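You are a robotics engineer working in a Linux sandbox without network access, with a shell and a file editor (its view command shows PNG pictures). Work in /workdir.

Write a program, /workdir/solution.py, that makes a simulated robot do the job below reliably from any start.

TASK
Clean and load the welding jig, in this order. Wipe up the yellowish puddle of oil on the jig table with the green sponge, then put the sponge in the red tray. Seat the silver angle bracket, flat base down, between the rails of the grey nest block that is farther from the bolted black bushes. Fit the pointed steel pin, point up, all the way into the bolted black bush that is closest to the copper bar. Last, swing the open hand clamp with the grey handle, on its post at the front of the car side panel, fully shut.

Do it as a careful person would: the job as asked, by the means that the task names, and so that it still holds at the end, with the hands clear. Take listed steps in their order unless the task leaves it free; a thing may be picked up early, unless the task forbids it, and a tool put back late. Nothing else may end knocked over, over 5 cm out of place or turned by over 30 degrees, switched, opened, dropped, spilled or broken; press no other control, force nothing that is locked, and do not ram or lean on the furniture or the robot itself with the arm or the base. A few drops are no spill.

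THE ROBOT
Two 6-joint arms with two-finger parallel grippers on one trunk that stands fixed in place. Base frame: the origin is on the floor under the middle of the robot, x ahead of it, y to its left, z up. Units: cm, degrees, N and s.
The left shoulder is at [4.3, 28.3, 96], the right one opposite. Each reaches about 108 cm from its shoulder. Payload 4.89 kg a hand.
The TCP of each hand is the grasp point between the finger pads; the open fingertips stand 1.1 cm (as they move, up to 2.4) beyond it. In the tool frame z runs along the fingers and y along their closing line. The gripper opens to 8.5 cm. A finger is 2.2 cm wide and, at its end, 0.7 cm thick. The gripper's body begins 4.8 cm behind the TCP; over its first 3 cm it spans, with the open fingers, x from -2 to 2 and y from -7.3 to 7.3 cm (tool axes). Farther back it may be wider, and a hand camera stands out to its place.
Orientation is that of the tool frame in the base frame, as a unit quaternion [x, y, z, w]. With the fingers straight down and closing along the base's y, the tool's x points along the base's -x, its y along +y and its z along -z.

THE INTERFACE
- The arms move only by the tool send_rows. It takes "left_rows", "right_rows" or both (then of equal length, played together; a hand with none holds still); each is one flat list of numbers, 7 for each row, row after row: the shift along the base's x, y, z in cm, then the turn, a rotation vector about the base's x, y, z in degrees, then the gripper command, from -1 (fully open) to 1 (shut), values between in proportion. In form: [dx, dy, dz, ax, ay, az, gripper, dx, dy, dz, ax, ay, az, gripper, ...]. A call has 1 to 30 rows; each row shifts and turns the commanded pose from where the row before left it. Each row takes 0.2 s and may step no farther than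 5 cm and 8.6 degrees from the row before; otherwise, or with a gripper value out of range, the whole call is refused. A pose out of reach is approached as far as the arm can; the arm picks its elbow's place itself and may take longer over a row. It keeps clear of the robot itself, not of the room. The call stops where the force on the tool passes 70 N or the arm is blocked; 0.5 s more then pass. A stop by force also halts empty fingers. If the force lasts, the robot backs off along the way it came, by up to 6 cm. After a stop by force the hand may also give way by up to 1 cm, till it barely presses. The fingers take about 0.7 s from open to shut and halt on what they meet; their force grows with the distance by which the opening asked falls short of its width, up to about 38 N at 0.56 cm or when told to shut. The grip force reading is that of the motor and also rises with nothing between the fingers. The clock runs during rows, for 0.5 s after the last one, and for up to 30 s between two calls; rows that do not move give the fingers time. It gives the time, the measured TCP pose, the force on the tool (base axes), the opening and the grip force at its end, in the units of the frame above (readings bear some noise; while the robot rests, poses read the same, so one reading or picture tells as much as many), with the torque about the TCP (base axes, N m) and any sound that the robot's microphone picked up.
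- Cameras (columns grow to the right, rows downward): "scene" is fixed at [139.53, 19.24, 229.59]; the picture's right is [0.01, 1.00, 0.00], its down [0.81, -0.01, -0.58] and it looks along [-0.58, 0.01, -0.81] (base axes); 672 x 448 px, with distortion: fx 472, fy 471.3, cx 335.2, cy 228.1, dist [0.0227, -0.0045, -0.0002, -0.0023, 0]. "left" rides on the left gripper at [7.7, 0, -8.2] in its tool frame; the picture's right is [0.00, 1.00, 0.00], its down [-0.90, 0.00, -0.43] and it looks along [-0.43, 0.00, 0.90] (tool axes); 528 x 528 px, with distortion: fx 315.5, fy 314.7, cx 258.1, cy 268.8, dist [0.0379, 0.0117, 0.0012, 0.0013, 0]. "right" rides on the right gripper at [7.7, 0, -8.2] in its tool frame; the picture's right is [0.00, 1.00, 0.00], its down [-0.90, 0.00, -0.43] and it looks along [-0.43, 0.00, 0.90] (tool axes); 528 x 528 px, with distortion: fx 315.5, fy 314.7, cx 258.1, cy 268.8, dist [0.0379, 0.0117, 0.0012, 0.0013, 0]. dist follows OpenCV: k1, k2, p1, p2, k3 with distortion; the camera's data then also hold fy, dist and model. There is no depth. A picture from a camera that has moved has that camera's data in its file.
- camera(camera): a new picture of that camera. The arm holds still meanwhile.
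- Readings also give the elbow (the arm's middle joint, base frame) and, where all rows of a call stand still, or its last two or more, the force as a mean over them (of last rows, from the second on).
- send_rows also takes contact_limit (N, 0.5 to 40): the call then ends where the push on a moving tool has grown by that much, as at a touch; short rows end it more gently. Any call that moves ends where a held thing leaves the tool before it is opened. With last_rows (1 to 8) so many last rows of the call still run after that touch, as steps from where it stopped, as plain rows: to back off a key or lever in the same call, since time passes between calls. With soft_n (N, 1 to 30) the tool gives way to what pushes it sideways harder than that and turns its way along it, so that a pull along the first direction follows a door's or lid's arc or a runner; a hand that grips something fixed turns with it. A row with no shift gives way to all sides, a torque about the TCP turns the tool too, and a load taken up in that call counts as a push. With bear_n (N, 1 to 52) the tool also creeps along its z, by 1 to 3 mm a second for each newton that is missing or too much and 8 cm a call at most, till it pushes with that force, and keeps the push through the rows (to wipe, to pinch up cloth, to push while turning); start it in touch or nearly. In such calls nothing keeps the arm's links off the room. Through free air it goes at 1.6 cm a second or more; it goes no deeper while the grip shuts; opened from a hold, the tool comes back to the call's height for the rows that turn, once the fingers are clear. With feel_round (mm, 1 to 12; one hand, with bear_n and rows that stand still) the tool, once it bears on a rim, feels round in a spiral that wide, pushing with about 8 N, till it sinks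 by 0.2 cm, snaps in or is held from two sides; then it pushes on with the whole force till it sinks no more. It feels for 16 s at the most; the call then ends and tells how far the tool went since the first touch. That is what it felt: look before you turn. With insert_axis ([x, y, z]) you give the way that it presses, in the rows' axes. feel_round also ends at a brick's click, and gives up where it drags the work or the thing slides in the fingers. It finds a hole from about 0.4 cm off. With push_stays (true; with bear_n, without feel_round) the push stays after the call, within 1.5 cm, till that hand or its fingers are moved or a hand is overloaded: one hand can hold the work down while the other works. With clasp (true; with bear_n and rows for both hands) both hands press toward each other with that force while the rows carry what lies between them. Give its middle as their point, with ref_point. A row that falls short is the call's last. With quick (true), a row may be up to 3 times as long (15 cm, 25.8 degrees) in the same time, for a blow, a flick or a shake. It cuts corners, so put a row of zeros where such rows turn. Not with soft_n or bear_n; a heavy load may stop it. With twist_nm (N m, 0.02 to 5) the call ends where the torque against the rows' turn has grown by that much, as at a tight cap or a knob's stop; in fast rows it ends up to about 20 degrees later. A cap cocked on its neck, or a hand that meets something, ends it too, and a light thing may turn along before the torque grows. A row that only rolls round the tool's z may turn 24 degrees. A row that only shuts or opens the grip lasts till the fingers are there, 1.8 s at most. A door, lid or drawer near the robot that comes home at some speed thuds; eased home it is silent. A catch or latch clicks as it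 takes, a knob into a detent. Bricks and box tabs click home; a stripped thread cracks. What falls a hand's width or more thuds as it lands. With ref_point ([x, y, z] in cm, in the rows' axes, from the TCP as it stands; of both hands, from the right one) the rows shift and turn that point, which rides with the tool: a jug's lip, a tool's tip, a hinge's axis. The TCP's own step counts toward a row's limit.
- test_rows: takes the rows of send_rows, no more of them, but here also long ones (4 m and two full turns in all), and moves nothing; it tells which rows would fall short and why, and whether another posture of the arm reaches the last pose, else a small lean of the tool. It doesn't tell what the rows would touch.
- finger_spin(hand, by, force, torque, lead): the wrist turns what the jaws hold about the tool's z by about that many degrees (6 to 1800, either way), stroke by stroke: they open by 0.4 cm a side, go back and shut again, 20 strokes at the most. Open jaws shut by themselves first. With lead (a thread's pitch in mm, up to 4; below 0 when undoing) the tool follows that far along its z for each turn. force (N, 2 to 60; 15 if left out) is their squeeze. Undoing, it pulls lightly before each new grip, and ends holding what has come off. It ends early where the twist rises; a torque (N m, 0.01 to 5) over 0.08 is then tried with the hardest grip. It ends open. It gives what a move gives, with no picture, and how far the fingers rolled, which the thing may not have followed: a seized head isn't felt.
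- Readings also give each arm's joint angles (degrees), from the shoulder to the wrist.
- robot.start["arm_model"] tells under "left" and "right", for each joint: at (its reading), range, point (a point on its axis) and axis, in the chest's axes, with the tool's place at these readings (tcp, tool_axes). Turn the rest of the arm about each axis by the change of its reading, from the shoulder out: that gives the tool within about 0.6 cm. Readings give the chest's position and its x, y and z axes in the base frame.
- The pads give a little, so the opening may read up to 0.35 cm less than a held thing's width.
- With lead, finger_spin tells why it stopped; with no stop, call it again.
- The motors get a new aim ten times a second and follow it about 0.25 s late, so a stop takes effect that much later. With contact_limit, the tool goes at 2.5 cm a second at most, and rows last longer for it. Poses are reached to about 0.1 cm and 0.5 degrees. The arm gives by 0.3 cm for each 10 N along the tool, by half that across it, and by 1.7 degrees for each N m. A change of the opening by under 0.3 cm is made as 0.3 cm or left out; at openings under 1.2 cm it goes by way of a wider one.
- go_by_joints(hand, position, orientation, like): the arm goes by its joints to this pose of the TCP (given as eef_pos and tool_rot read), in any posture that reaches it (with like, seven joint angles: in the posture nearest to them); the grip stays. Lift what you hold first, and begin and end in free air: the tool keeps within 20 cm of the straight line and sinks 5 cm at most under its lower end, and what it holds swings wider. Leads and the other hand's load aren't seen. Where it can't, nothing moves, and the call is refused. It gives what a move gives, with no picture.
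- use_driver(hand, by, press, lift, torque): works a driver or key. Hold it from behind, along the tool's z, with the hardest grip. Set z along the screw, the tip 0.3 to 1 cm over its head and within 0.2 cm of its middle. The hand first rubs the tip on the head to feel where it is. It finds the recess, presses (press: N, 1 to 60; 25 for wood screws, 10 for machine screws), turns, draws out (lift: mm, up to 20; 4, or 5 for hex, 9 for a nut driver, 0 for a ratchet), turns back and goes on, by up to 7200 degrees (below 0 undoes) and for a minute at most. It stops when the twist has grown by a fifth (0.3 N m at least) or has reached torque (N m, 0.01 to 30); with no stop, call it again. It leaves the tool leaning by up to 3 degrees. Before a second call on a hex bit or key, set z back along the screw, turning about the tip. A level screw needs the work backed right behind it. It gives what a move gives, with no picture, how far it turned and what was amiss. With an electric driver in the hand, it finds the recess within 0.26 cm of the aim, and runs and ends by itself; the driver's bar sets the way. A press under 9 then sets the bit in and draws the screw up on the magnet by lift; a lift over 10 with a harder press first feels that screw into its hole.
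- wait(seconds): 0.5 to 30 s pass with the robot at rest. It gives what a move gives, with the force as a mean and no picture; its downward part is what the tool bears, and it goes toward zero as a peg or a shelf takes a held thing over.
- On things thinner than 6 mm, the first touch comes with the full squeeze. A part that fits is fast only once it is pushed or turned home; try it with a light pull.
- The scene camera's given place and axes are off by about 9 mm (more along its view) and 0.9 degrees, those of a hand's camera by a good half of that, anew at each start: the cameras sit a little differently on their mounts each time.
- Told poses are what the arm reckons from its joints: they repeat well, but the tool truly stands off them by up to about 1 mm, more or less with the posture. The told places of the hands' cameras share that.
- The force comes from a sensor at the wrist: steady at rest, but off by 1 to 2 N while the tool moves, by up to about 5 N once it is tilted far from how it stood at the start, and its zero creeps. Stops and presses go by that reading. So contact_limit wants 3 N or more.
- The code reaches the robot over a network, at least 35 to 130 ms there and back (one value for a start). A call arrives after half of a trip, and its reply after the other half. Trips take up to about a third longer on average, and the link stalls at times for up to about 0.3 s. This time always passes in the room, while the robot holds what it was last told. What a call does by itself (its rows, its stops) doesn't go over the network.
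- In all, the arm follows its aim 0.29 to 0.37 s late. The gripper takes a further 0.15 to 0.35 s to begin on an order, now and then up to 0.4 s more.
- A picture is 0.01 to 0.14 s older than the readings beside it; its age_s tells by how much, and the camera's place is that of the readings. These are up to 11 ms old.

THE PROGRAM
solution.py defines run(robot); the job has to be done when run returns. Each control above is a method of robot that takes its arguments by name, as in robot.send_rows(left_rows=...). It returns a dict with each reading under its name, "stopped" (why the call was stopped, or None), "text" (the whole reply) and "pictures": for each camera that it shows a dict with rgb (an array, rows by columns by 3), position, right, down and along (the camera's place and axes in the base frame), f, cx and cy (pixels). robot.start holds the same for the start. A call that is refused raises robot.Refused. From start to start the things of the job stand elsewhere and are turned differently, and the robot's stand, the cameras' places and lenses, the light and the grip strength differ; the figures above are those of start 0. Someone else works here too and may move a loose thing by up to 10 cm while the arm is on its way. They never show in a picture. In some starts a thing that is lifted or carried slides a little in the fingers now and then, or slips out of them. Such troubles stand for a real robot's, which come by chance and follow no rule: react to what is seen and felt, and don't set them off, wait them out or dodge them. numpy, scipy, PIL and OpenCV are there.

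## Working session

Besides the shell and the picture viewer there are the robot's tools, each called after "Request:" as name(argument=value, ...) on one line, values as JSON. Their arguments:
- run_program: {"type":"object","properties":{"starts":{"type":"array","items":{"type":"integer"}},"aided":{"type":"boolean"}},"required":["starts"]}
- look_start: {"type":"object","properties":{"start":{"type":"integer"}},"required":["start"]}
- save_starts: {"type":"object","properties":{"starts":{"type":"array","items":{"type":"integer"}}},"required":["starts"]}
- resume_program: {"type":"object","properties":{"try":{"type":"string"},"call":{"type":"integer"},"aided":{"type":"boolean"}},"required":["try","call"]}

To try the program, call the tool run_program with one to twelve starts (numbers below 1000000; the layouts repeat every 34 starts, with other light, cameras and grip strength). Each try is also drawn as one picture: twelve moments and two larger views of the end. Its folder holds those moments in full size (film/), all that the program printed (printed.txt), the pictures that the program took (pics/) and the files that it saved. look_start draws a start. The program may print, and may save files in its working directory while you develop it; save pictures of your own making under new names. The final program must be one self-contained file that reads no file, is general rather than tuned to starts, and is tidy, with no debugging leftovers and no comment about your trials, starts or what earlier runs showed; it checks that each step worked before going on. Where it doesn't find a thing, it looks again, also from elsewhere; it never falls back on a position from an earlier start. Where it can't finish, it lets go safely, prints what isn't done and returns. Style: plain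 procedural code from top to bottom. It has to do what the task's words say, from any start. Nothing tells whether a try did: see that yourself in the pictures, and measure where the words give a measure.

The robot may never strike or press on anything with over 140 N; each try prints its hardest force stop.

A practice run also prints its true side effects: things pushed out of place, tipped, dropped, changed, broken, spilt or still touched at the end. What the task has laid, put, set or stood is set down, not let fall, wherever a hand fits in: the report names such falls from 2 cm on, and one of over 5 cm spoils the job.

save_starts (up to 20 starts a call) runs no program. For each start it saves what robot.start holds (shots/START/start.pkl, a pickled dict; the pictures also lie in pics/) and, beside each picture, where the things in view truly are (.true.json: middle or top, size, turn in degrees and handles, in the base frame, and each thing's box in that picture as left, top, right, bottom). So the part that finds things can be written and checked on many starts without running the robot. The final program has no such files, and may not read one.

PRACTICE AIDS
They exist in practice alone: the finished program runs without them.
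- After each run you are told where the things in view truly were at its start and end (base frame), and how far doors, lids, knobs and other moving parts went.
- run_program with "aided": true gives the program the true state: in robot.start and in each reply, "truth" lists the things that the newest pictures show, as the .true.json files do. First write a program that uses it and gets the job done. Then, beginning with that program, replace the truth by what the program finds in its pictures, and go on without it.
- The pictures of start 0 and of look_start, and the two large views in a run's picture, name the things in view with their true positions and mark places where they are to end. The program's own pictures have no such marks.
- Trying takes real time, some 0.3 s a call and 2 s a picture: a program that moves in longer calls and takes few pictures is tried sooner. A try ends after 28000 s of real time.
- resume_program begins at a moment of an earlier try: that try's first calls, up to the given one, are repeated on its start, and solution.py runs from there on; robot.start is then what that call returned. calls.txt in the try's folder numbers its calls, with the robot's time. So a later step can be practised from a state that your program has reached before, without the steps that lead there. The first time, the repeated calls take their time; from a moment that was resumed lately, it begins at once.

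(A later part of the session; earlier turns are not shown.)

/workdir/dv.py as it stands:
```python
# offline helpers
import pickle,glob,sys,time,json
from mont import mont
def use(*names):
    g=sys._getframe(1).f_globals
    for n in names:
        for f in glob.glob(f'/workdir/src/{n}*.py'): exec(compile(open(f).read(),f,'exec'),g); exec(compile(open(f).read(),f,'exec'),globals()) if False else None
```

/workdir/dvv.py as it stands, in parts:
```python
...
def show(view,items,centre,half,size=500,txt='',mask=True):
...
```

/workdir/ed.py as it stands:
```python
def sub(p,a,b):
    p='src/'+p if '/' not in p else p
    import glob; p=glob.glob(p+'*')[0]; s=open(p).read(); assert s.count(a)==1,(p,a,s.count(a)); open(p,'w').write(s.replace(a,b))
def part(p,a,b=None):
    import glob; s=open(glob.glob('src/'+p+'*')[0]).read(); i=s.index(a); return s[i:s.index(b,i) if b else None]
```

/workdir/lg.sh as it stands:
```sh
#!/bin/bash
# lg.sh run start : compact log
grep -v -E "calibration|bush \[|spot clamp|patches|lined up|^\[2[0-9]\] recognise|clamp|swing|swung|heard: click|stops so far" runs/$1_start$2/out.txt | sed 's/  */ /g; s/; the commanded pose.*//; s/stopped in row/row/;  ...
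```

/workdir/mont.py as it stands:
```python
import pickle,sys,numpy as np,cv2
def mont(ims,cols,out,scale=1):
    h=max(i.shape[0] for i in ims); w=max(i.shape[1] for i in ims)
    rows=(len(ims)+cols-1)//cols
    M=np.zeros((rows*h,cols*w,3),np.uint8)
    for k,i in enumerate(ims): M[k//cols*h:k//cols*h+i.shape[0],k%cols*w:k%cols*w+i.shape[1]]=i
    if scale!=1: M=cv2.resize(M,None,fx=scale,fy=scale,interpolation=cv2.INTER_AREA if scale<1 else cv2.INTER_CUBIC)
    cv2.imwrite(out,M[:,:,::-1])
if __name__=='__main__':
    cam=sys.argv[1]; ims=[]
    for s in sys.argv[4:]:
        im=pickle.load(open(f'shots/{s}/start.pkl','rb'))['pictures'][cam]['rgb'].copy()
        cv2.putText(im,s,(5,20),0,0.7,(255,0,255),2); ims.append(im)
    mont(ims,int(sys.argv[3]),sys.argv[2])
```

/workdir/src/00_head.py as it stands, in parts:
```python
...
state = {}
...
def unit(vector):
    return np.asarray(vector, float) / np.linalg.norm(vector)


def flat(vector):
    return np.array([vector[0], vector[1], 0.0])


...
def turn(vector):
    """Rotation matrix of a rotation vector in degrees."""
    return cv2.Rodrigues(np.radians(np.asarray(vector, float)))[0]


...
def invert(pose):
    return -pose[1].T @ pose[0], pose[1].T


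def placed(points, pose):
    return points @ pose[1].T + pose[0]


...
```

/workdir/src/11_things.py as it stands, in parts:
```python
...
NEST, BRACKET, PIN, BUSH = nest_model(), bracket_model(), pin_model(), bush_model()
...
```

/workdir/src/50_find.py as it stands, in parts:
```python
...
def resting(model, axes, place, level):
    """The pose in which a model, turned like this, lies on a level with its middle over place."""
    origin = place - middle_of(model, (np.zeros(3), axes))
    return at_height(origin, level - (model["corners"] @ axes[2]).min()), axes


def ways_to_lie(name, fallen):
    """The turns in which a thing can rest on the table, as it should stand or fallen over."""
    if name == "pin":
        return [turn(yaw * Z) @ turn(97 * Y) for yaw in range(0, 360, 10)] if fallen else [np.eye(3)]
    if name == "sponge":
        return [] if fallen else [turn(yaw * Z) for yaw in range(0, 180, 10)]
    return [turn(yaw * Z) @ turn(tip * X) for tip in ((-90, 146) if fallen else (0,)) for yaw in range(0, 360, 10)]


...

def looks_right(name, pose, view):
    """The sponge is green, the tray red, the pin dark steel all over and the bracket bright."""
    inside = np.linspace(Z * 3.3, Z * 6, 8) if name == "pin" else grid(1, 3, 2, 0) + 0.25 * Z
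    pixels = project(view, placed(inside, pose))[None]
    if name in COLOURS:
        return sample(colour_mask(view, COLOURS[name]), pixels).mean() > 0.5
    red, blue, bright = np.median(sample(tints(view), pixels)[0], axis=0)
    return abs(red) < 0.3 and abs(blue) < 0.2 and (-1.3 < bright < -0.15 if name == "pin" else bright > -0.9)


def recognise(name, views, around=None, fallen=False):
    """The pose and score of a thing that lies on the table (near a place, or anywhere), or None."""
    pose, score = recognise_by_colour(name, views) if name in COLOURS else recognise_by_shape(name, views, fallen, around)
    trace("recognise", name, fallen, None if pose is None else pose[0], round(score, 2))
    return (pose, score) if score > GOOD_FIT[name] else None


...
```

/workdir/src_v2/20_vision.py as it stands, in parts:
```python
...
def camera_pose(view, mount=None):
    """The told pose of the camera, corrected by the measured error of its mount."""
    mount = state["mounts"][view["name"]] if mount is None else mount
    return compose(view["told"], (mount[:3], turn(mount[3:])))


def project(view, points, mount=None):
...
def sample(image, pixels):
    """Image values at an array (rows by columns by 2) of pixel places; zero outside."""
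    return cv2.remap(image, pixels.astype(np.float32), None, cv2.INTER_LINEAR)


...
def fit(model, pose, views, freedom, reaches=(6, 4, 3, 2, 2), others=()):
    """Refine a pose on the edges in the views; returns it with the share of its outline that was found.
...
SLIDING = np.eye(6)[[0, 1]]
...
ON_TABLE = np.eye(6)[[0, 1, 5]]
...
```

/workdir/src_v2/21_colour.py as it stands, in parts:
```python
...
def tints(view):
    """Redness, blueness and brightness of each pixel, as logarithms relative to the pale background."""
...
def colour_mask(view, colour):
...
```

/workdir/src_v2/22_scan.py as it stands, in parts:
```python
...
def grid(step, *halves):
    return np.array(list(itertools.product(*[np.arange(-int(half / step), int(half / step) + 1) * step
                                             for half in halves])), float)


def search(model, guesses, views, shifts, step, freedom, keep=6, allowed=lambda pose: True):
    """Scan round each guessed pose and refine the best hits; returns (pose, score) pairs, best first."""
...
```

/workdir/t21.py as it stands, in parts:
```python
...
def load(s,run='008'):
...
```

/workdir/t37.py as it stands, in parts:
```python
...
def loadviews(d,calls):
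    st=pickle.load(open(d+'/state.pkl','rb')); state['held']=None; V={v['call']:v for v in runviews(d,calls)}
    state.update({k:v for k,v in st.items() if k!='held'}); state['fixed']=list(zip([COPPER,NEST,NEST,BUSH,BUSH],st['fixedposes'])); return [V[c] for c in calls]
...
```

```bash
cd /workdir && cat t37.py t22.py t21.py mkexp.py
```

```text
exec(open('t21.py').read().split("if __name__")[0])
def trace(*w): print('   ',*w)
def loadviews(d,calls):
    st=pickle.load(open(d+'/state.pkl','rb')); state['held']=None; V={v['call']:v for v in runviews(d,calls)}
    state.update({k:v for k,v in st.items() if k!='held'}); state['fixed']=list(zip([COPPER,NEST,NEST,BUSH,BUSH],st['fixedposes'])); return [V[c] for c in calls]
if __name__=='__main__':
    V=loadviews('runs/016_start8',[89,92]); ims=[]; around=np.array([64.5,-2,72.8])
    for fallen in(False,True):
        p,s=recognise('bracket',V,around,fallen)
        for M in(BRACKET,CLOSE_MODELS['bracket']): print(fallen,[round(fit(M,p,v,ON_TABLE,(3,2),state['fixed'])[1],2) for v in(V,V[:1],V[1:])])
        ims+=[show(v,[(BRACKET,p)],middle_of(BRACKET,p),80,480) for v in V]
    mont(ims,4,'v/a.png',.66)
exec(open('t21.py').read().split("if __name__")[0])
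from multiprocessing import Pool
def way(name,pose,goals):
    state['things'][name]=pose
    stops=choose_way('right',name,pose,goals)
    if stops is not None: return 'direct '+desc(name,pose,stops)
    lying = max([axes for fallen in (False, True) for axes in ways_to_lie(name, fallen)], key=lambda axes: axes[2] @ pose[1][2])
    spares = [resting(MODELS[name], turn(yaw * Z) @ lying, place, state["table"]) for yaw in range(0, 360, 45) for place in state["free places"]]
    spares = (spare for spare in spares if choose_way('right', name, spare, goals))
    stops = choose_way('right', name, pose, list(itertools.islice(spares, 6)))
    return ('spare  ' if stops is not None else 'fail   ')+desc(name,pose,stops)
def job(a):
    s,kind,seed=a; rng=np.random.default_rng(seed); nest,bush,O,U,V,J=load(s); name=kind.split('_')[0]; M=MODELS[name]
    if name=='pin': state['things']['bracket']=nest
    home=state['things'][name][0]
    while True:
        off=rng.uniform(0,10)*direction(rng.uniform(0,360))
        if kind=='pin_fallen': off=rng.uniform(0,1)*(bush[0]-home)*rng.integers(2)+rng.uniform(2,6)*direction(rng.uniform(0,360))
        R={'pin':np.eye(3),'pin_fallen':turn(rng.uniform(0,360)*Z)@turn(97*Y),'bracket':turn(rng.uniform(-25,25)*Z)@J,'bracket_back':turn(rng.uniform(0,360)*Z)@turn(-90*X)}[kind]
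        p=resting(M,R,home+off,state['table'])
        if gap_to(neighbours(name),placed(M['points'],p)).min()>0.05: break
    goto(looking_pose(p[0],tool_turn(state['back'],10),27,-14))
    t=time.time(); r=way(name,p,seats_in(nest) if name=='bracket' else [(bush[0], turn(yaw * Z)) for yaw in range(0, 360, 30)])
    m=middle_of(M,p)-O
    return f"{s} {kind} U{m@U:.0f} V{m@V:.0f} head {heading(p[1][:,2 if name=='pin' else 0])-state['back']:.0f} gap {gap_to(neighbours(name),placed(M['points'],p)).min():.1f} {r} t{time.time()-t:.1f}"
if __name__=='__main__':
    kinds=sys.argv[1].split(','); N=int(sys.argv[2])
    with Pool() as P:
        for kind in kinds:
            R=P.map(job,[(s,kind,1000*s+i) for s in (0,1,15,24,28,29,32) for i in range(N)],1)
            print(kind,{k:sum(k in r for r in R) for k in('direct','spare','fail')}, 'max t',max(float(r.split(' t')[-1]) for r in R))
            for r in [r for r in R if 'direct' not in r][:25]: print('  ',r)
            open(f'v/{kind}.txt','w').write('\n'.join(R))
from dv import *
use('00','10','11','2','30','40','50','60','65','70','75','80','90'); exec(open('dvv.py').read())
class Fake:
    Refused=Exception
    def test_rows(s,**k): return {'text':''}
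def load(s,run='008'):
    d=f'runs/{run}_start{s}'; st=pickle.load(open(d+'/state.pkl','rb')); log=pickle.load(open(d+'/log.pkl','rb'))
    state.clear(); state.update(st); state['robot']=Fake(); state['held']=None
    fp=st['fixedposes']; state['fixed']=list(zip([COPPER,NEST,NEST,BUSH,BUSH],fp))
    nest,bush=fp[1],fp[3]; V=direction(st['back']); U=np.cross(V,Z); O=at_height(nest[0],st['table'])
    state['room']=[(BACK_OF_JIG,(O,turn((st['back']-90)*Z))),(CLAMP_POST,(at_height(O-28*U+11*V,117.5),turn((st['back']-90)*Z)))]
    rd={}
    for n,k,r in log[:60]:
        if n!='test_rows': rd.update(r)
    state['readings']=rd; state['aims']={h:tool_pose(h) for h in('left','right')}
    J=turn((st['back']-90)*Z)
    state['things']=dict(tray=(O-24*U-16*V,J),sponge=(O-24*U-16*V+.3*Z,J),bracket=(O+21*U-11*V,J),pin=(O+35*U-13*V,J))
    state['free places']=[O+21*U-26*V,O+U-18*V]
    return nest,bush,O,U,V,J
def goto(pose):
    path,e=plan('right',[pose]); j=follow('right',path,joint_angles('right'))[1]
    a=np.array(state['readings']['right_joint angles']); a[state['arms']['right']['moving']]=j; state['readings']['right_joint angles']=a; state['aims']['right']=pose
def desc(name,pose,stops):
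    if stops is None: return 'NONE'
    g=compose(invert(pose),stops[1])
    return 'th%.1f lean %d->%d yaw %d->%d ease %d n%d hmax %.1f'%(thickness(name,g),angle_between(stops[1][1][:,2],-Z),angle_between(stops[-1][1][:,2],-Z),heading(-stops[1][1][:,0]),heading(-stops[-1][1][:,0]),plan('right',stops)[1],len(stops),max(s[0][2] for s in stops[2:])-stops[1][0][2])
if __name__=='__main__':
  for s in (0,1,15,24,28,29,32):
    nest,bush,O,U,V,J=load(s)
    goto(looking_pose(state['things']['bracket'][0],tool_turn(state['back']),27,-14))
    t=time.time(); p=state['things']['bracket']; print(s,'bracket',desc('bracket',p,choose_way('right','bracket',p,seats_in(nest))),round(time.time()-t,1))
    state['things']['bracket']=nest
    t=time.time(); p=state['things']['pin']; print(s,'pin    ',desc('pin',p,choose_way('right','pin',p,[(bush[0], turn(yaw * Z)) for yaw in range(0, 360, 30)])),round(time.time()-t,1))
# mkexp.py RUNDIR body.py : dev build whose run restores the state of a run and executes body
import sys,pickle,base64,subprocess
st=pickle.load(open(sys.argv[1]+'/state.pkl','rb'))
st={k:v for k,v in st.items() if k in('arms','mounts','table','back','strip','front','fixedposes','things','free places')}
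open('dev/exp.py','w').write(f'''
import base64 as _b
_ST=_pk.loads(_b.b64decode("{base64.b64encode(pickle.dumps(st)).decode()}"))
def restore(robot,grip):
    state.clear(); state.update(_ST); state.update(robot=robot,readings=dict(robot.start),heard=[],held=None,grips={{"left":-1.0,"right":grip}})
    fp=_ST["fixedposes"]; state["fixed"]=list(zip([COPPER,NEST,NEST,BUSH,BUSH],fp))
    state["room"]=[(BACK_OF_JIG,(at_height(fp[1][0],state["table"]),turn((state["back"]-90)*Z)))]
    state["aims"]={{h:tool_pose(h) for h in state["arms"]}}
    return fp[1],fp[3]
'''+open(sys.argv[2]).read())
subprocess.run(['./mk.sh','dev/exp.py'])
```

```bash
cd /workdir && cat runs/016_start30/printed.txt | cut -c1-400; ls runs/016_start30 runs/016_start30/pics | head -80; cat dv.py dvv.py
```

```text
Trying again: there is no room to take the pin.
Stopped: there is no room to take the pin. Not done: fit the pin, shut the clamp.
ok cpu 58
runs/016_start30:
calls.txt
film
film.png
log.pkl
out.txt
pics
printed.txt
solution.py
state.pkl

runs/016_start30/pics:
000_left.json
000_left.png
000_right.json
000_right.png
000_scene.json
000_scene.png
003_right.json
003_right.png
007_right.json
007_right.png
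010_right.json
010_right.png
014_right.json
014_right.png
017_right.json
017_right.png
021_right.json
021_right.png
024_right.json
024_right.png
028_right.json
028_right.png
032_right.json
032_right.png
037_right.json
037_right.png
040_right.json
040_right.png
059_right.json
059_right.png
062_right.json
062_right.png
066_right.json
066_right.png
070_right.json
070_right.png
074_right.json
074_right.png
081_right.json
081_right.png
090_right.json
090_right.png
093_right.json
093_right.png
098_right.json
098_right.png
101_right.json
101_right.png
104_right.json
104_right.png
114_right.json
114_right.png
118_right.json
118_right.png
123_right.json
123_right.png
126_right.json
126_right.png
131_right.json
131_right.png
134_right.json
134_right.png
138_right.json
138_right.png
149_right.json
149_right.png
152_right.json
152_right.png
# offline helpers
import pickle,glob,sys,time,json
from mont import mont
def use(*names):
    g=sys._getframe(1).f_globals
    for n in names:
        for f in glob.glob(f'/workdir/src/{n}*.py'): exec(compile(open(f).read(),f,'exec'),g); exec(compile(open(f).read(),f,'exec'),globals()) if False else None
np.set_printoptions(precision=2,suppress=True,linewidth=170)
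state['mounts']={k:np.zeros(6) for k in('left','right','scene')}; state['held']=None
def tool_of(view):
    a=np.radians(25.5); C=np.array([[0,1,0],[-np.cos(a),0,-np.sin(a)],[-np.sin(a),0,np.cos(a)]]).T
    R=view['told'][1]@C.T; return view['told'][0]-R@CAMERA_ON_TOOL,R
def oldviews(d,openings={}):
    out=[]
    for i,f in enumerate(sorted(glob.glob(f'{d}/snap*.pkl'))):
        r=pickle.load(open(f,'rb')); v=make_view(r['cam'],r['pictures'][r['cam']]); v['truth']=r.get('truth')
        if r['cam']!='scene': cover_gripper(v,tool_of(v),openings.get(i,8.53))
        out.append(v)
    return out
def show(view,items,centre,half,size=500,txt='',mask=True):
    u,v=project(view,centre); k=size/(2*half)
    M=np.array([[k,0,size/2-k*u],[0,k,size/2-k*v]]); rgb=255*(view['rgb']/255)**.75
    if mask: rgb=rgb+(view['clear']==0)[...,None]*np.array([35,0,0])
    im=cv2.warpAffine(np.clip(rgb,0,255).astype(np.uint8),M,(size,size),flags=cv2.INTER_CUBIC)
    for model,pose in items:
        _,px,_,_=outline(model,pose,view)
        for q in px@M[:,:2].T+M[:,2]: cv2.circle(im,(int(q[0]*16),int(q[1]*16)),14,(255,0,0),-1,cv2.LINE_AA,4)
    cv2.putText(im,txt,(5,20),0,0.6,(255,0,255),2); return im
def runviews(d,only=None):
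    log=pickle.load(open(f'{d}/log.pkl','rb')); out=[]; rd={}; state['arms']={'left':0,'right':0}; state['readings']=rd
    files=sorted(glob.glob(f'{d}/pics/*.png')); files=[f for f in files if not f.split('/')[-1].startswith('000')]; k=0
    for i,(n,kw,r) in enumerate(log):
        if n=='test_rows': continue
        rd.update(r)
        for c,p in r['pictures'].items():
            if i==0: f=f'{d}/pics/000_{c}.png'
            else: f=files[k]; k+=1; assert f.endswith(c+'.png')
            if only is not None and i not in only: continue
            v=view_of(c,dict(p,rgb=cv2.imread(f)[:,:,::-1])); v['truth']={t['name']:t for t in r.get('truth',[])}; v['call']=i; v['file']=f
            if c!='scene': v['tool']=tool_pose(c); v['opening']=opening(c)
            out.append(v)
    return out
```

```bash
cd /workdir && ./lg.sh 016 17 | grep -v -E "still|truth held|in hand" | tail -90
```

```text
FAULTS {'sponge': ('drop', 12), 'bracket': ('slide', 25), 'pin': ('slide', 22)}
[27] locate sponge [53.64 -5.71 70.9 ] 0.7
[38] FAULT drop sponge [53.75 0.27 75.03]
[46] locate sponge [53.68 0.04 70.9 ] 0.56
[49] recognise sponge False [53.77 -0.02 70.9 ] 0.75
[49] recognise sponge True [53.77 -0.02 70.9 ] 0.75
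[60] FAULT drop sponge [53.73 3.87 75.36]
[68] locate sponge [53.59 3.76 70.9 ] 0.53
[71] recognise sponge False [53.64 3.7 70.9 ] 0.75
[71] recognise sponge True [53.64 3.7 70.9 ] 0.75
[92] oil [] 1.0
[95] recognise tray False [28.96 33.32 70.9 ] 0.65
[98] locate sponge [53.55 12.41 70.93] 0.66
[99] way sponge True lean 0.34 0.0 yaw 74.82 134.73 6.6 55.7
[109] tray before [ 0.02 -0.14 0. ] 0.5
[116] recognise tray False [29.21 33.53 70.9 ] 0.61
[116] sponge in tray [4.69 3.33 3. ]
[119] locate bracket [64.37 4.86 70.9 ] 0.59
[120] way bracket True lean 15.0 15.0 yaw 45.1 44.91 8.0 49.02
[129] gripped [ 0.13 -0.12 0. ] 0.67
[131] STOP: row 10 (right hand): the held thing left the tool
[137] locate bracket [58.74 22.79 70.9 ] 0.15
[140] recognise bracket False [62.42 17.47 70.9 ] 0.6
[140] recognise bracket True [62.06 17.24 72.58] 0.49
[141] way bracket True lean 0.0 0.0 yaw -39.27 -45.09 0.25 22.13
[149] gripped [-0.04 -0.02 0. ] 0.47
[151] FAULT drop bracket [60.59 20.69 76.18]
[158] locate bracket [60.76 20.53 70.9 ] 0.21
[161] recognise bracket False [59.06 6.44 70.9 ] 0.18
[161] recognise bracket True [76.56 14.67 72.58] 0.34
[161] askew bracket (([61.46, 20.06, 74.85]), ([ 0.48, -0.48, 0.73])) 0.56
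[162] way bracket True lean 44.97 15.0 yaw 34.65 44.91 8.0 34.96
[170] gripped [ 0.02 -0.04 0. ] 0.48
[173] nest 0.58 [ 0. -0. 0.] [0. 0. 0.12]
[175] bracket down [0. 0. 0.] 0.05
[184] seated 0.65 [-0.01 -0.1 -0.09] 2.32
[187] locate pin [72.86 -6.4 70.9 ] 0.59
[188] way pin True lean 40.0 40.0 yaw -116.97 -117.36 1.8 41.64
[197] gripped [-0.08 0.05 0. ] 0.8
[199] STOP: row 9 (right hand): the held thing left the tool
[204] locate pin [ 89.55 -11.59 70.9 ] 0.1
[207] recognise pin False [ 95.95 -16.14 70.9 ] 0.15
[207] recognise pin True [ 85.15 -10.01 72.61] 0.48
[207] askew pin (([ 88.73, -11.74, 71.99]), ([ 0.89, -0.42, -0.17])) 0.51
[214] way pin False lean 0.0 0.0 yaw 153.96 -180.0 1.8 18.97
[221] locate pin [ 85.1 -10.1 72.61] 0.55
[224] recognise pin False [84.26 -8.76 70.9 ] 0.15
[224] recognise pin True [ 90.98 -13.8 72.61] 0.38
[224] askew pin (([ 88.77, -11.83, 72.09]), ([ 0.88, -0.46, -0.1 ])) 0.5
[231] way pin False lean 0.0 1.64 yaw 152.56 -179.91 1.8 19.0
[241] gripped [ 0.01 -0.16 0. ] 0.52
[242] FAULT slide pin [-0.37 0. -0.74] 5.24
[244] FAULT drop pin [78.68 -9.31 77.98]
[252] locate pin [ 82.35 -10.64 70.9 ] 0.08
[255] recognise pin False [ 90.74 -15.84 70.9 ] 0.12
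[255] recognise pin True [79.1 -9.81 72.61] 0.38
[255] askew pin (([ 82.76, -11.29, 72.09]), ([ 0.93, -0.32, -0.14])) 0.58
[256] way pin True lean 20.0 78.33 yaw 160.85 -93.4 1.8 2.17
[266] gripped [ 0.1 -0.09 0. ] 0.51
[268] STOP: row 1 (right hand): the held thing left the tool
[274] locate pin [ 83.04 -11.68 70.9 ] 0.1
[277] recognise pin False [ 78.65 -13.25 70.9 ] 0.15
[277] recognise pin True [ 85.64 -14.66 72.61] 0.27
[277] askew pin (([ 82.6 , -12.98, 72. ]), ([ 0.96, -0.24, -0.13])) 0.59
[278] way pin True lean 20.0 77.62 yaw 165.92 -97.03 1.8 2.36
[288] gripped [0.07 0.03 0. ] 0.52
[291] bush 0.56 [-0.03 0.1 0. ]
[303] pin down [0. 0. 0.] 2.06
[304] pin home -0.08
[313] fitted 0.67 [ 0.03 -0.04 -0.06] 0.25
```

```bash
cd /workdir && cat > t40.py <<'E'
exec(open('t37.py').read().split("if __name__=='__main__':\n    V=load")[0])
ims=[]
for d,calls in(('runs/016_start17',[204,207,221,224,252,255,274,277]),('runs/016_start32',[263,266]),('runs/016_start30',[207,210])):
    V=loadviews(d,calls)
    for v in V:
        t=[t for n,t in v['truth'].items() if 'pin' in n]
        print(d,v['call'],[{k:x for k,x in a.items() if k in('centre','tilt','yaw','size')} for a in t])
        c=np.array(t[0]['centre']) if t else state['things']['pin'][0]
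        ims.append(show(v,[],c,110,330,txt=str(v['call']),mask=False))
mont(ims,4,'v/a.png',1)
E
python3 t40.py
```

```text
runs/016_start17 204 [{'centre': [88.7, -11.7, 72.2], 'size': [2.6, 2.6, 8.0], 'yaw': -132.0, 'tilt': 98}, {'size': [1.7, 1.7], 'yaw': -45.0}]
runs/016_start17 207 [{'centre': [88.7, -11.7, 72.2], 'size': [2.6, 2.6, 8.0], 'yaw': -132.0, 'tilt': 98}, {'size': [1.7, 1.7], 'yaw': -45.0}]
runs/016_start17 221 [{'centre': [88.7, -11.7, 72.2], 'size': [2.6, 2.6, 8.0], 'yaw': -132.0, 'tilt': 98}, {'size': [1.7, 1.7], 'yaw': -45.0}]
runs/016_start17 224 [{'centre': [88.7, -11.7, 72.2], 'size': [2.6, 2.6, 8.0], 'yaw': -132.0, 'tilt': 98}, {'size': [1.7, 1.7], 'yaw': -45.0}]
runs/016_start17 252 [{'centre': [82.7, -11.3, 72.2], 'size': [2.6, 2.6, 8.0], 'yaw': 161.0, 'tilt': 98}, {'size': [1.7, 1.7], 'yaw': -45.0}]
runs/016_start17 255 [{'centre': [82.7, -11.3, 72.2], 'size': [2.6, 2.6, 8.0], 'yaw': 161.0, 'tilt': 98}, {'size': [1.7, 1.7], 'yaw': -45.0}]
runs/016_start17 274 [{'centre': [82.5, -13.0, 72.2], 'size': [2.6, 2.6, 8.0], 'yaw': 81.0, 'tilt': 98}, {'size': [1.7, 1.7], 'yaw': -45.0}]
runs/016_start17 277 [{'centre': [82.5, -13.0, 72.2], 'size': [2.6, 2.6, 8.0], 'yaw': 81.0, 'tilt': 98}, {'size': [1.7, 1.7], 'yaw': -45.0}]
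runs/016_start32 263 [{'centre': [99.2, -12.7, 72.2], 'size': [2.6, 2.6, 8.0], 'yaw': 130.0, 'tilt': 98}, {'size': [1.7, 1.7], 'yaw': -45.0}]
runs/016_start32 266 [{'centre': [99.2, -12.7, 72.2], 'size': [2.6, 2.6, 8.0], 'yaw': 130.0, 'tilt': 98}, {'size': [1.7, 1.7], 'yaw': -45.0}]
runs/016_start30 207 [{'centre': [60.3, -84.9, 72.2], 'size': [2.6, 2.6, 8.0], 'yaw': -166.0, 'tilt': 98}, {'size': [1.7, 1.7], 'yaw': -90.0}]
runs/016_start30 210 [{'centre': [60.3, -84.9, 72.2], 'size': [2.6, 2.6, 8.0], 'yaw': -166.0, 'tilt': 98}, {'size': [1.7, 1.7], 'yaw': -90.0}]
```

View /workdir/v/a.png

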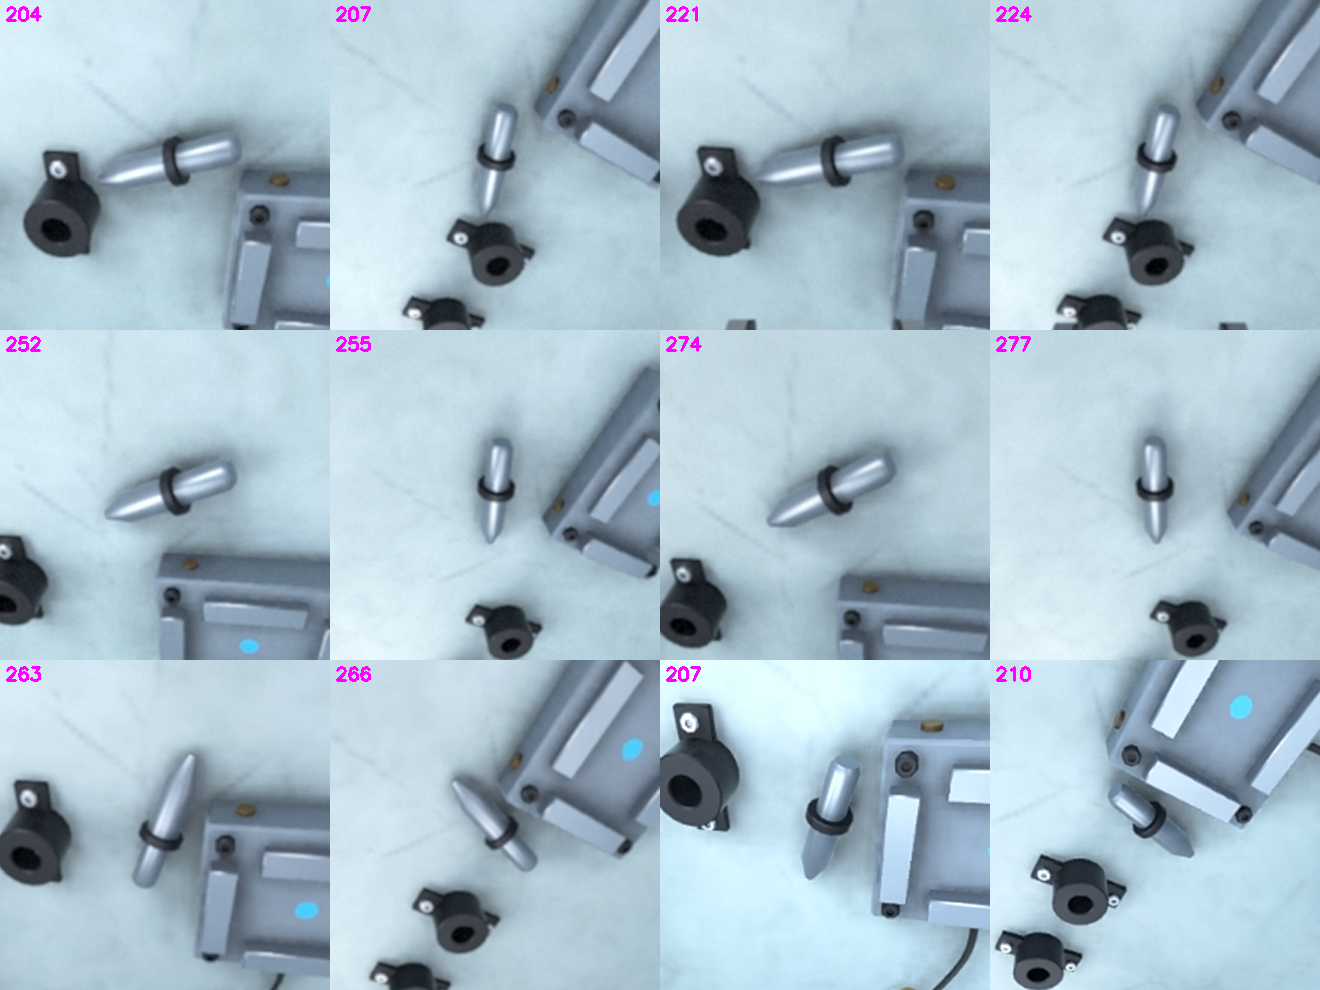

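```bash
cd /workdir && cp -r src src_v3 && cat > t41.py <<'E'
# collect all close looks with truth
exec(open('t37.py').read().split("if __name__=='__main__':\n    V=load")[0])
import re,os
cases=[]
for d in sorted(glob.glob('runs/0*_start*')):
    if int(d[5:8])<8 or not os.path.exists(d+'/state.pkl'): continue
    L=open(d+'/out.txt').read().splitlines(); log=pickle.load(open(d+'/log.pkl','rb'))
    for i,l in enumerate(L):
        m=re.match(r'\[(\d+)\] locate (bracket|pin) \[(.*?)\] (\S+)',l)
        if not m: continue
        n=int(m[1]); calls=[n]
        nxt=[x for x in L[i+1:i+4] if re.match(r'\[\d+\] recognise '+m[2],x)]
        if nxt:
            k=int(nxt[0][1:].split(']')[0])
            if 0<k-n<8: calls.append(k)
        t=[t for c in calls for t in log[c][2].get('truth',[]) if m[2] in t['name'] and 'centre' in t]
        if t: cases.append(dict(d=d,name=m[2],calls=calls,guess=np.array(m[3].split(),float),truth=t[-1]))
pickle.dump(cases,open('v/cases.pkl','wb'))
for c in cases:
    if len(c['calls'])>1: print(c['d'],c['name'],c['calls'],c['truth']['centre'],c['truth'].get('tilt'))
print(len(cases))
E
python3 t41.py
```

```text
runs/016_start15 pin [138, 141] [97.2, -16.3, 78.0] 0
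runs/016_start17 bracket [137, 140] [62.3, 17.5, 72.8] 0
runs/016_start17 bracket [158, 161] [61.5, 20.1, 75.1] 44
runs/016_start17 pin [204, 207] [88.7, -11.7, 72.2] 98
runs/016_start17 pin [221, 224] [88.7, -11.7, 72.2] 98
runs/016_start17 pin [252, 255] [82.7, -11.3, 72.2] 98
runs/016_start17 pin [274, 277] [82.5, -13.0, 72.2] 98
runs/016_start30 bracket [104, 107] [53.4, -50.3, 72.8] 0
runs/016_start30 bracket [127, 130] [56.4, -46.4, 72.8] 0
runs/016_start30 pin [183, 186] [60.2, -85.5, 72.2] 98
runs/016_start30 pin [207, 210] [60.3, -84.9, 72.2] 98
runs/016_start32 bracket [150, 153] [74.0, 3.4, 72.8] 0
runs/016_start32 bracket [161, 164] [69.6, 0.8, 72.8] 0
runs/016_start32 pin [263, 266] [99.2, -12.7, 72.2] 98
runs/016_start32 pin [287, 290] [99.2, -12.7, 72.2] 98
runs/016_start32 pin [295, 298] [99.2, -12.7, 72.2] 98
runs/016_start8 bracket [89, 92] [69.8, 4.5, 72.8] 0
100
```

```bash
cd /workdir && cat > e1.py <<'E'
from ed import *
sub('50','''    return [turn(yaw * Z) @ turn(tip * X) for tip in ((-90, 146) if fallen else (0,)) for yaw in range(0, 360, 10)]''',
'''    return [turn(yaw * Z) @ turn(-90 * fallen * X) for yaw in range(0, 360, 10)]''')
sub('50',part('50','def looks_right','def recognise(name'),'''def tint_at(view, points):
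    return np.median(sample(tints(view), project(view, points)[None])[0], axis=0)


def looks_right(name, pose, view):
    """The sponge is green, the bracket bright, and the pin grey with a black collar."""
    if name == "pin":
        near_side = unit(flat(placed(camera_pose(view)[0], invert(pose))))
        around = np.array([turn(angle * Z) @ near_side for angle in range(-60, 61, 20)])
        collar = tint_at(view, placed(1.25 * around + 3.45 * Z, pose))[2]
        red, blue, bright = tint_at(view, placed(0.7 * around + np.linspace(5 * Z, 6.5 * Z, 7), pose))
        return abs(red) < 0.3 and abs(blue) < 0.3 and collar < min(bright - 0.25, -0.7)
    inside = placed(grid(1, 3, 2, 0) + 0.25 * Z, pose)
    if name == "sponge":
        return sample(colour_mask(view, "green"), project(view, inside)[None]).mean() > 0.5
    red, blue, bright = tint_at(view, inside)
    return abs(red) < 0.3 and abs(blue) < 0.2 and bright > -0.9


''')
E
python3 e1.py
cat > t42.py <<'E'
exec(open('t37.py').read().split("if __name__=='__main__':\n    V=load")[0])
def trace(*w): pass
cases=pickle.load(open('v/cases.pkl','rb'))
def pinstats(pose,view):
    near_side = unit(flat(placed(camera_pose(view)[0], invert(pose))))
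    around = np.array([turn(angle * Z) @ near_side for angle in range(-60, 61, 20)])
    return np.r_[tint_at(view, placed(1.25 * around + 3.45 * Z, pose))[2],tint_at(view, placed(0.7 * around + np.linspace(5 * Z, 6.5 * Z, 7), pose))]
for c in cases:
    if c['name']!='pin': continue
    V=loadviews(c['d'],c['calls']); t=c['truth']; ctr=np.array(t['centre'])
    if t['tilt']<5: p=fit(PIN,(ctr-4*Z,np.eye(3)),V,SLIDING)[0]
    else: p=search(PIN,[resting(PIN,a,ctr,state['table']) for a in ways_to_lie('pin',True)],V,grid(.3,.6,.6,0),.3,ON_TABLE)[0][0]
    print(c['d'],t['tilt'],[(pinstats(p,v),round(fit(PIN,p,[v],SLIDING,(3,2),state['fixed'])[1],2)) for v in V])
E
python3 t42.py | sed 's/array//g; s/np.float64//g; s/dtype=float32//g; s/  */ /g'
```

```text
runs/008_start0 0 [(([-1.43, -0.08, 0.12, -0.68], ), (0.67))]
runs/008_start1 0 [(([-1.46, -0.1 , 0.13, -0.68], ), (0.65))]
runs/008_start1 0 [(([-1.46, -0.11, 0.13, -0.67], ), (0.65))]
runs/008_start1 98 [(([-1.42, -0.05, 0.13, -0.56], ), (0.6))]
runs/008_start15 0 [(([-1.56, -0.11, 0.1 , -0.68], ), (0.66))]
runs/008_start28 0 [(([-1.55, -0.11, 0.11, -0.68], ), (0.66))]
runs/009_start1 0 [(([-1.53, -0.1 , 0.12, -0.67], ), (0.64))]
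runs/009_start15 0 [(([-1.55, -0.11, 0.1 , -0.67], ), (0.68))]
runs/009_start2 0 [(([-1.44, -0.1 , 0.1 , -0.65], ), (0.68))]
runs/009_start24 0 [(([-1.47, -0.08, 0.1 , -0.68], ), (0.65))]
runs/009_start28 0 [(([-1.51, -0.11, 0.11, -0.68], ), (0.66))]
runs/009_start29 0 [(([-1.42, -0.1 , 0.13, -0.63], ), (0.66))]
runs/009_start3 0 [(([-1.44, -0.1 , 0.1 , -0.65], ), (0.65))]
runs/009_start32 0 [(([-1.42, -0.09, 0.11, -0.68], ), (0.59))]
runs/011_start16 0 [(([-1.55, -0.1 , 0.11, -0.69], ), (0.64))]
runs/011_start21 0 [(([-1.49, -0.1 , 0.1 , -0.7 ], ), (0.67))]
runs/011_start30 0 [(([-1.52, -0.11, 0.13, -0.68], ), (0.69))]
runs/011_start33 0 [(([-1.51, -0.08, 0.12, -0.69], ), (0.67))]
runs/011_start4 0 [(([-1.45, -0.09, 0.11, -0.68], ), (0.68))]
runs/011_start5 0 [(([-1.38, -0.09, 0.11, -0.67], ), (0.62))]
runs/011_start58 0 [(([-1.51, -0.08, 0.11, -0.71], ), (0.7))]
runs/011_start6 0 [(([-1.42, -0.06, 0.12, -0.7 ], ), (0.68))]
runs/011_start63 0 [(([-1.42, -0.09, 0.12, -0.64], ), (0.65))]
runs/011_start7 0 [(([-1.48, -0.08, 0.12, -0.7 ], ), (0.66))]
runs/014_start28 0 [(([-1.52, -0.11, 0.11, -0.68], ), (0.68))]
runs/015_start5 0 [(([-1.38, -0.09, 0.1 , -0.67], ), (0.64))]
runs/016_start15 0 [(([-1.52, -0.11, 0.11, -0.67], ), (0.67))]
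runs/016_start15 0 [(([-1.49, -0.09, 0.1 , -0.6 ], ), (0.65)), (([-1.64, -0.1 , 0.11, -0.66], ), (0.62))]
runs/016_start17 0 [(([-1.4 , -0.07, 0.11, -0.69], ), (0.57))]
runs/016_start17 98 [(([-1.3 , -0. , 0.08, -0.38], ), (0.51)), (([-1.31, -0.01, 0.08, -0.47], ), (0.48))]
runs/016_start17 98 [(([-1.35, -0.01, 0.09, -0.44], ), (0.55)), (([-1.27, -0.03, 0.08, -0.41], ), (0.49))]
runs/016_start17 98 [(([-1.31, 0. , 0.08, -0.43], ), (0.58)), (([-1.35, -0.02, 0.08, -0.44], ), (0.53))]
runs/016_start17 98 [(([-1.43, -0.01, 0.09, -0.47], ), (0.59)), (([-1.21, -0.03, 0.09, -0.44], ), (0.53))]
runs/016_start29 0 [(([-1.37, -0.1 , 0.14, -0.64], ), (0.64))]
runs/016_start30 0 [(([-1.49, -0.13, 0.19, -0.68], ), (0.68))]
runs/016_start30 98 [(([-1.56, -0.05, 0.16, -0.72], ), (0.58)), (([-1.56, -0.07, 0.12, -0.76], ), (0.57))]
runs/016_start30 98 [(([-1.66, -0.04, 0.12, -0.67], ), (0.62)), (([-1.61, -0.06, 0.12, -0.75], ), (0.59))]
runs/016_start30 98 [(([-1.63, -0.02, 0.16, -0.66], ), (0.65))]
runs/016_start32 0 [(([-1.46, -0.09, 0.11, -0.67], ), (0.58))]
runs/016_start32 98 [(([-1.71, 0.01, 0.07, -0.37], ), (0.39)), (([-1.53, -0.01, 0.08, -0.33], ), (0.41))]
runs/016_start32 98 [(([0., 0., 0., 0.], ), 0.0), (([ 0. , -0.01, 0.04, -0.95], ), (0.27))]
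runs/016_start32 98 [(([-1.7 , 0.01, 0.07, -0.35], ), (0.41)), (([-1.61, -0. , 0.07, -0.33], ), (0.35))]
```

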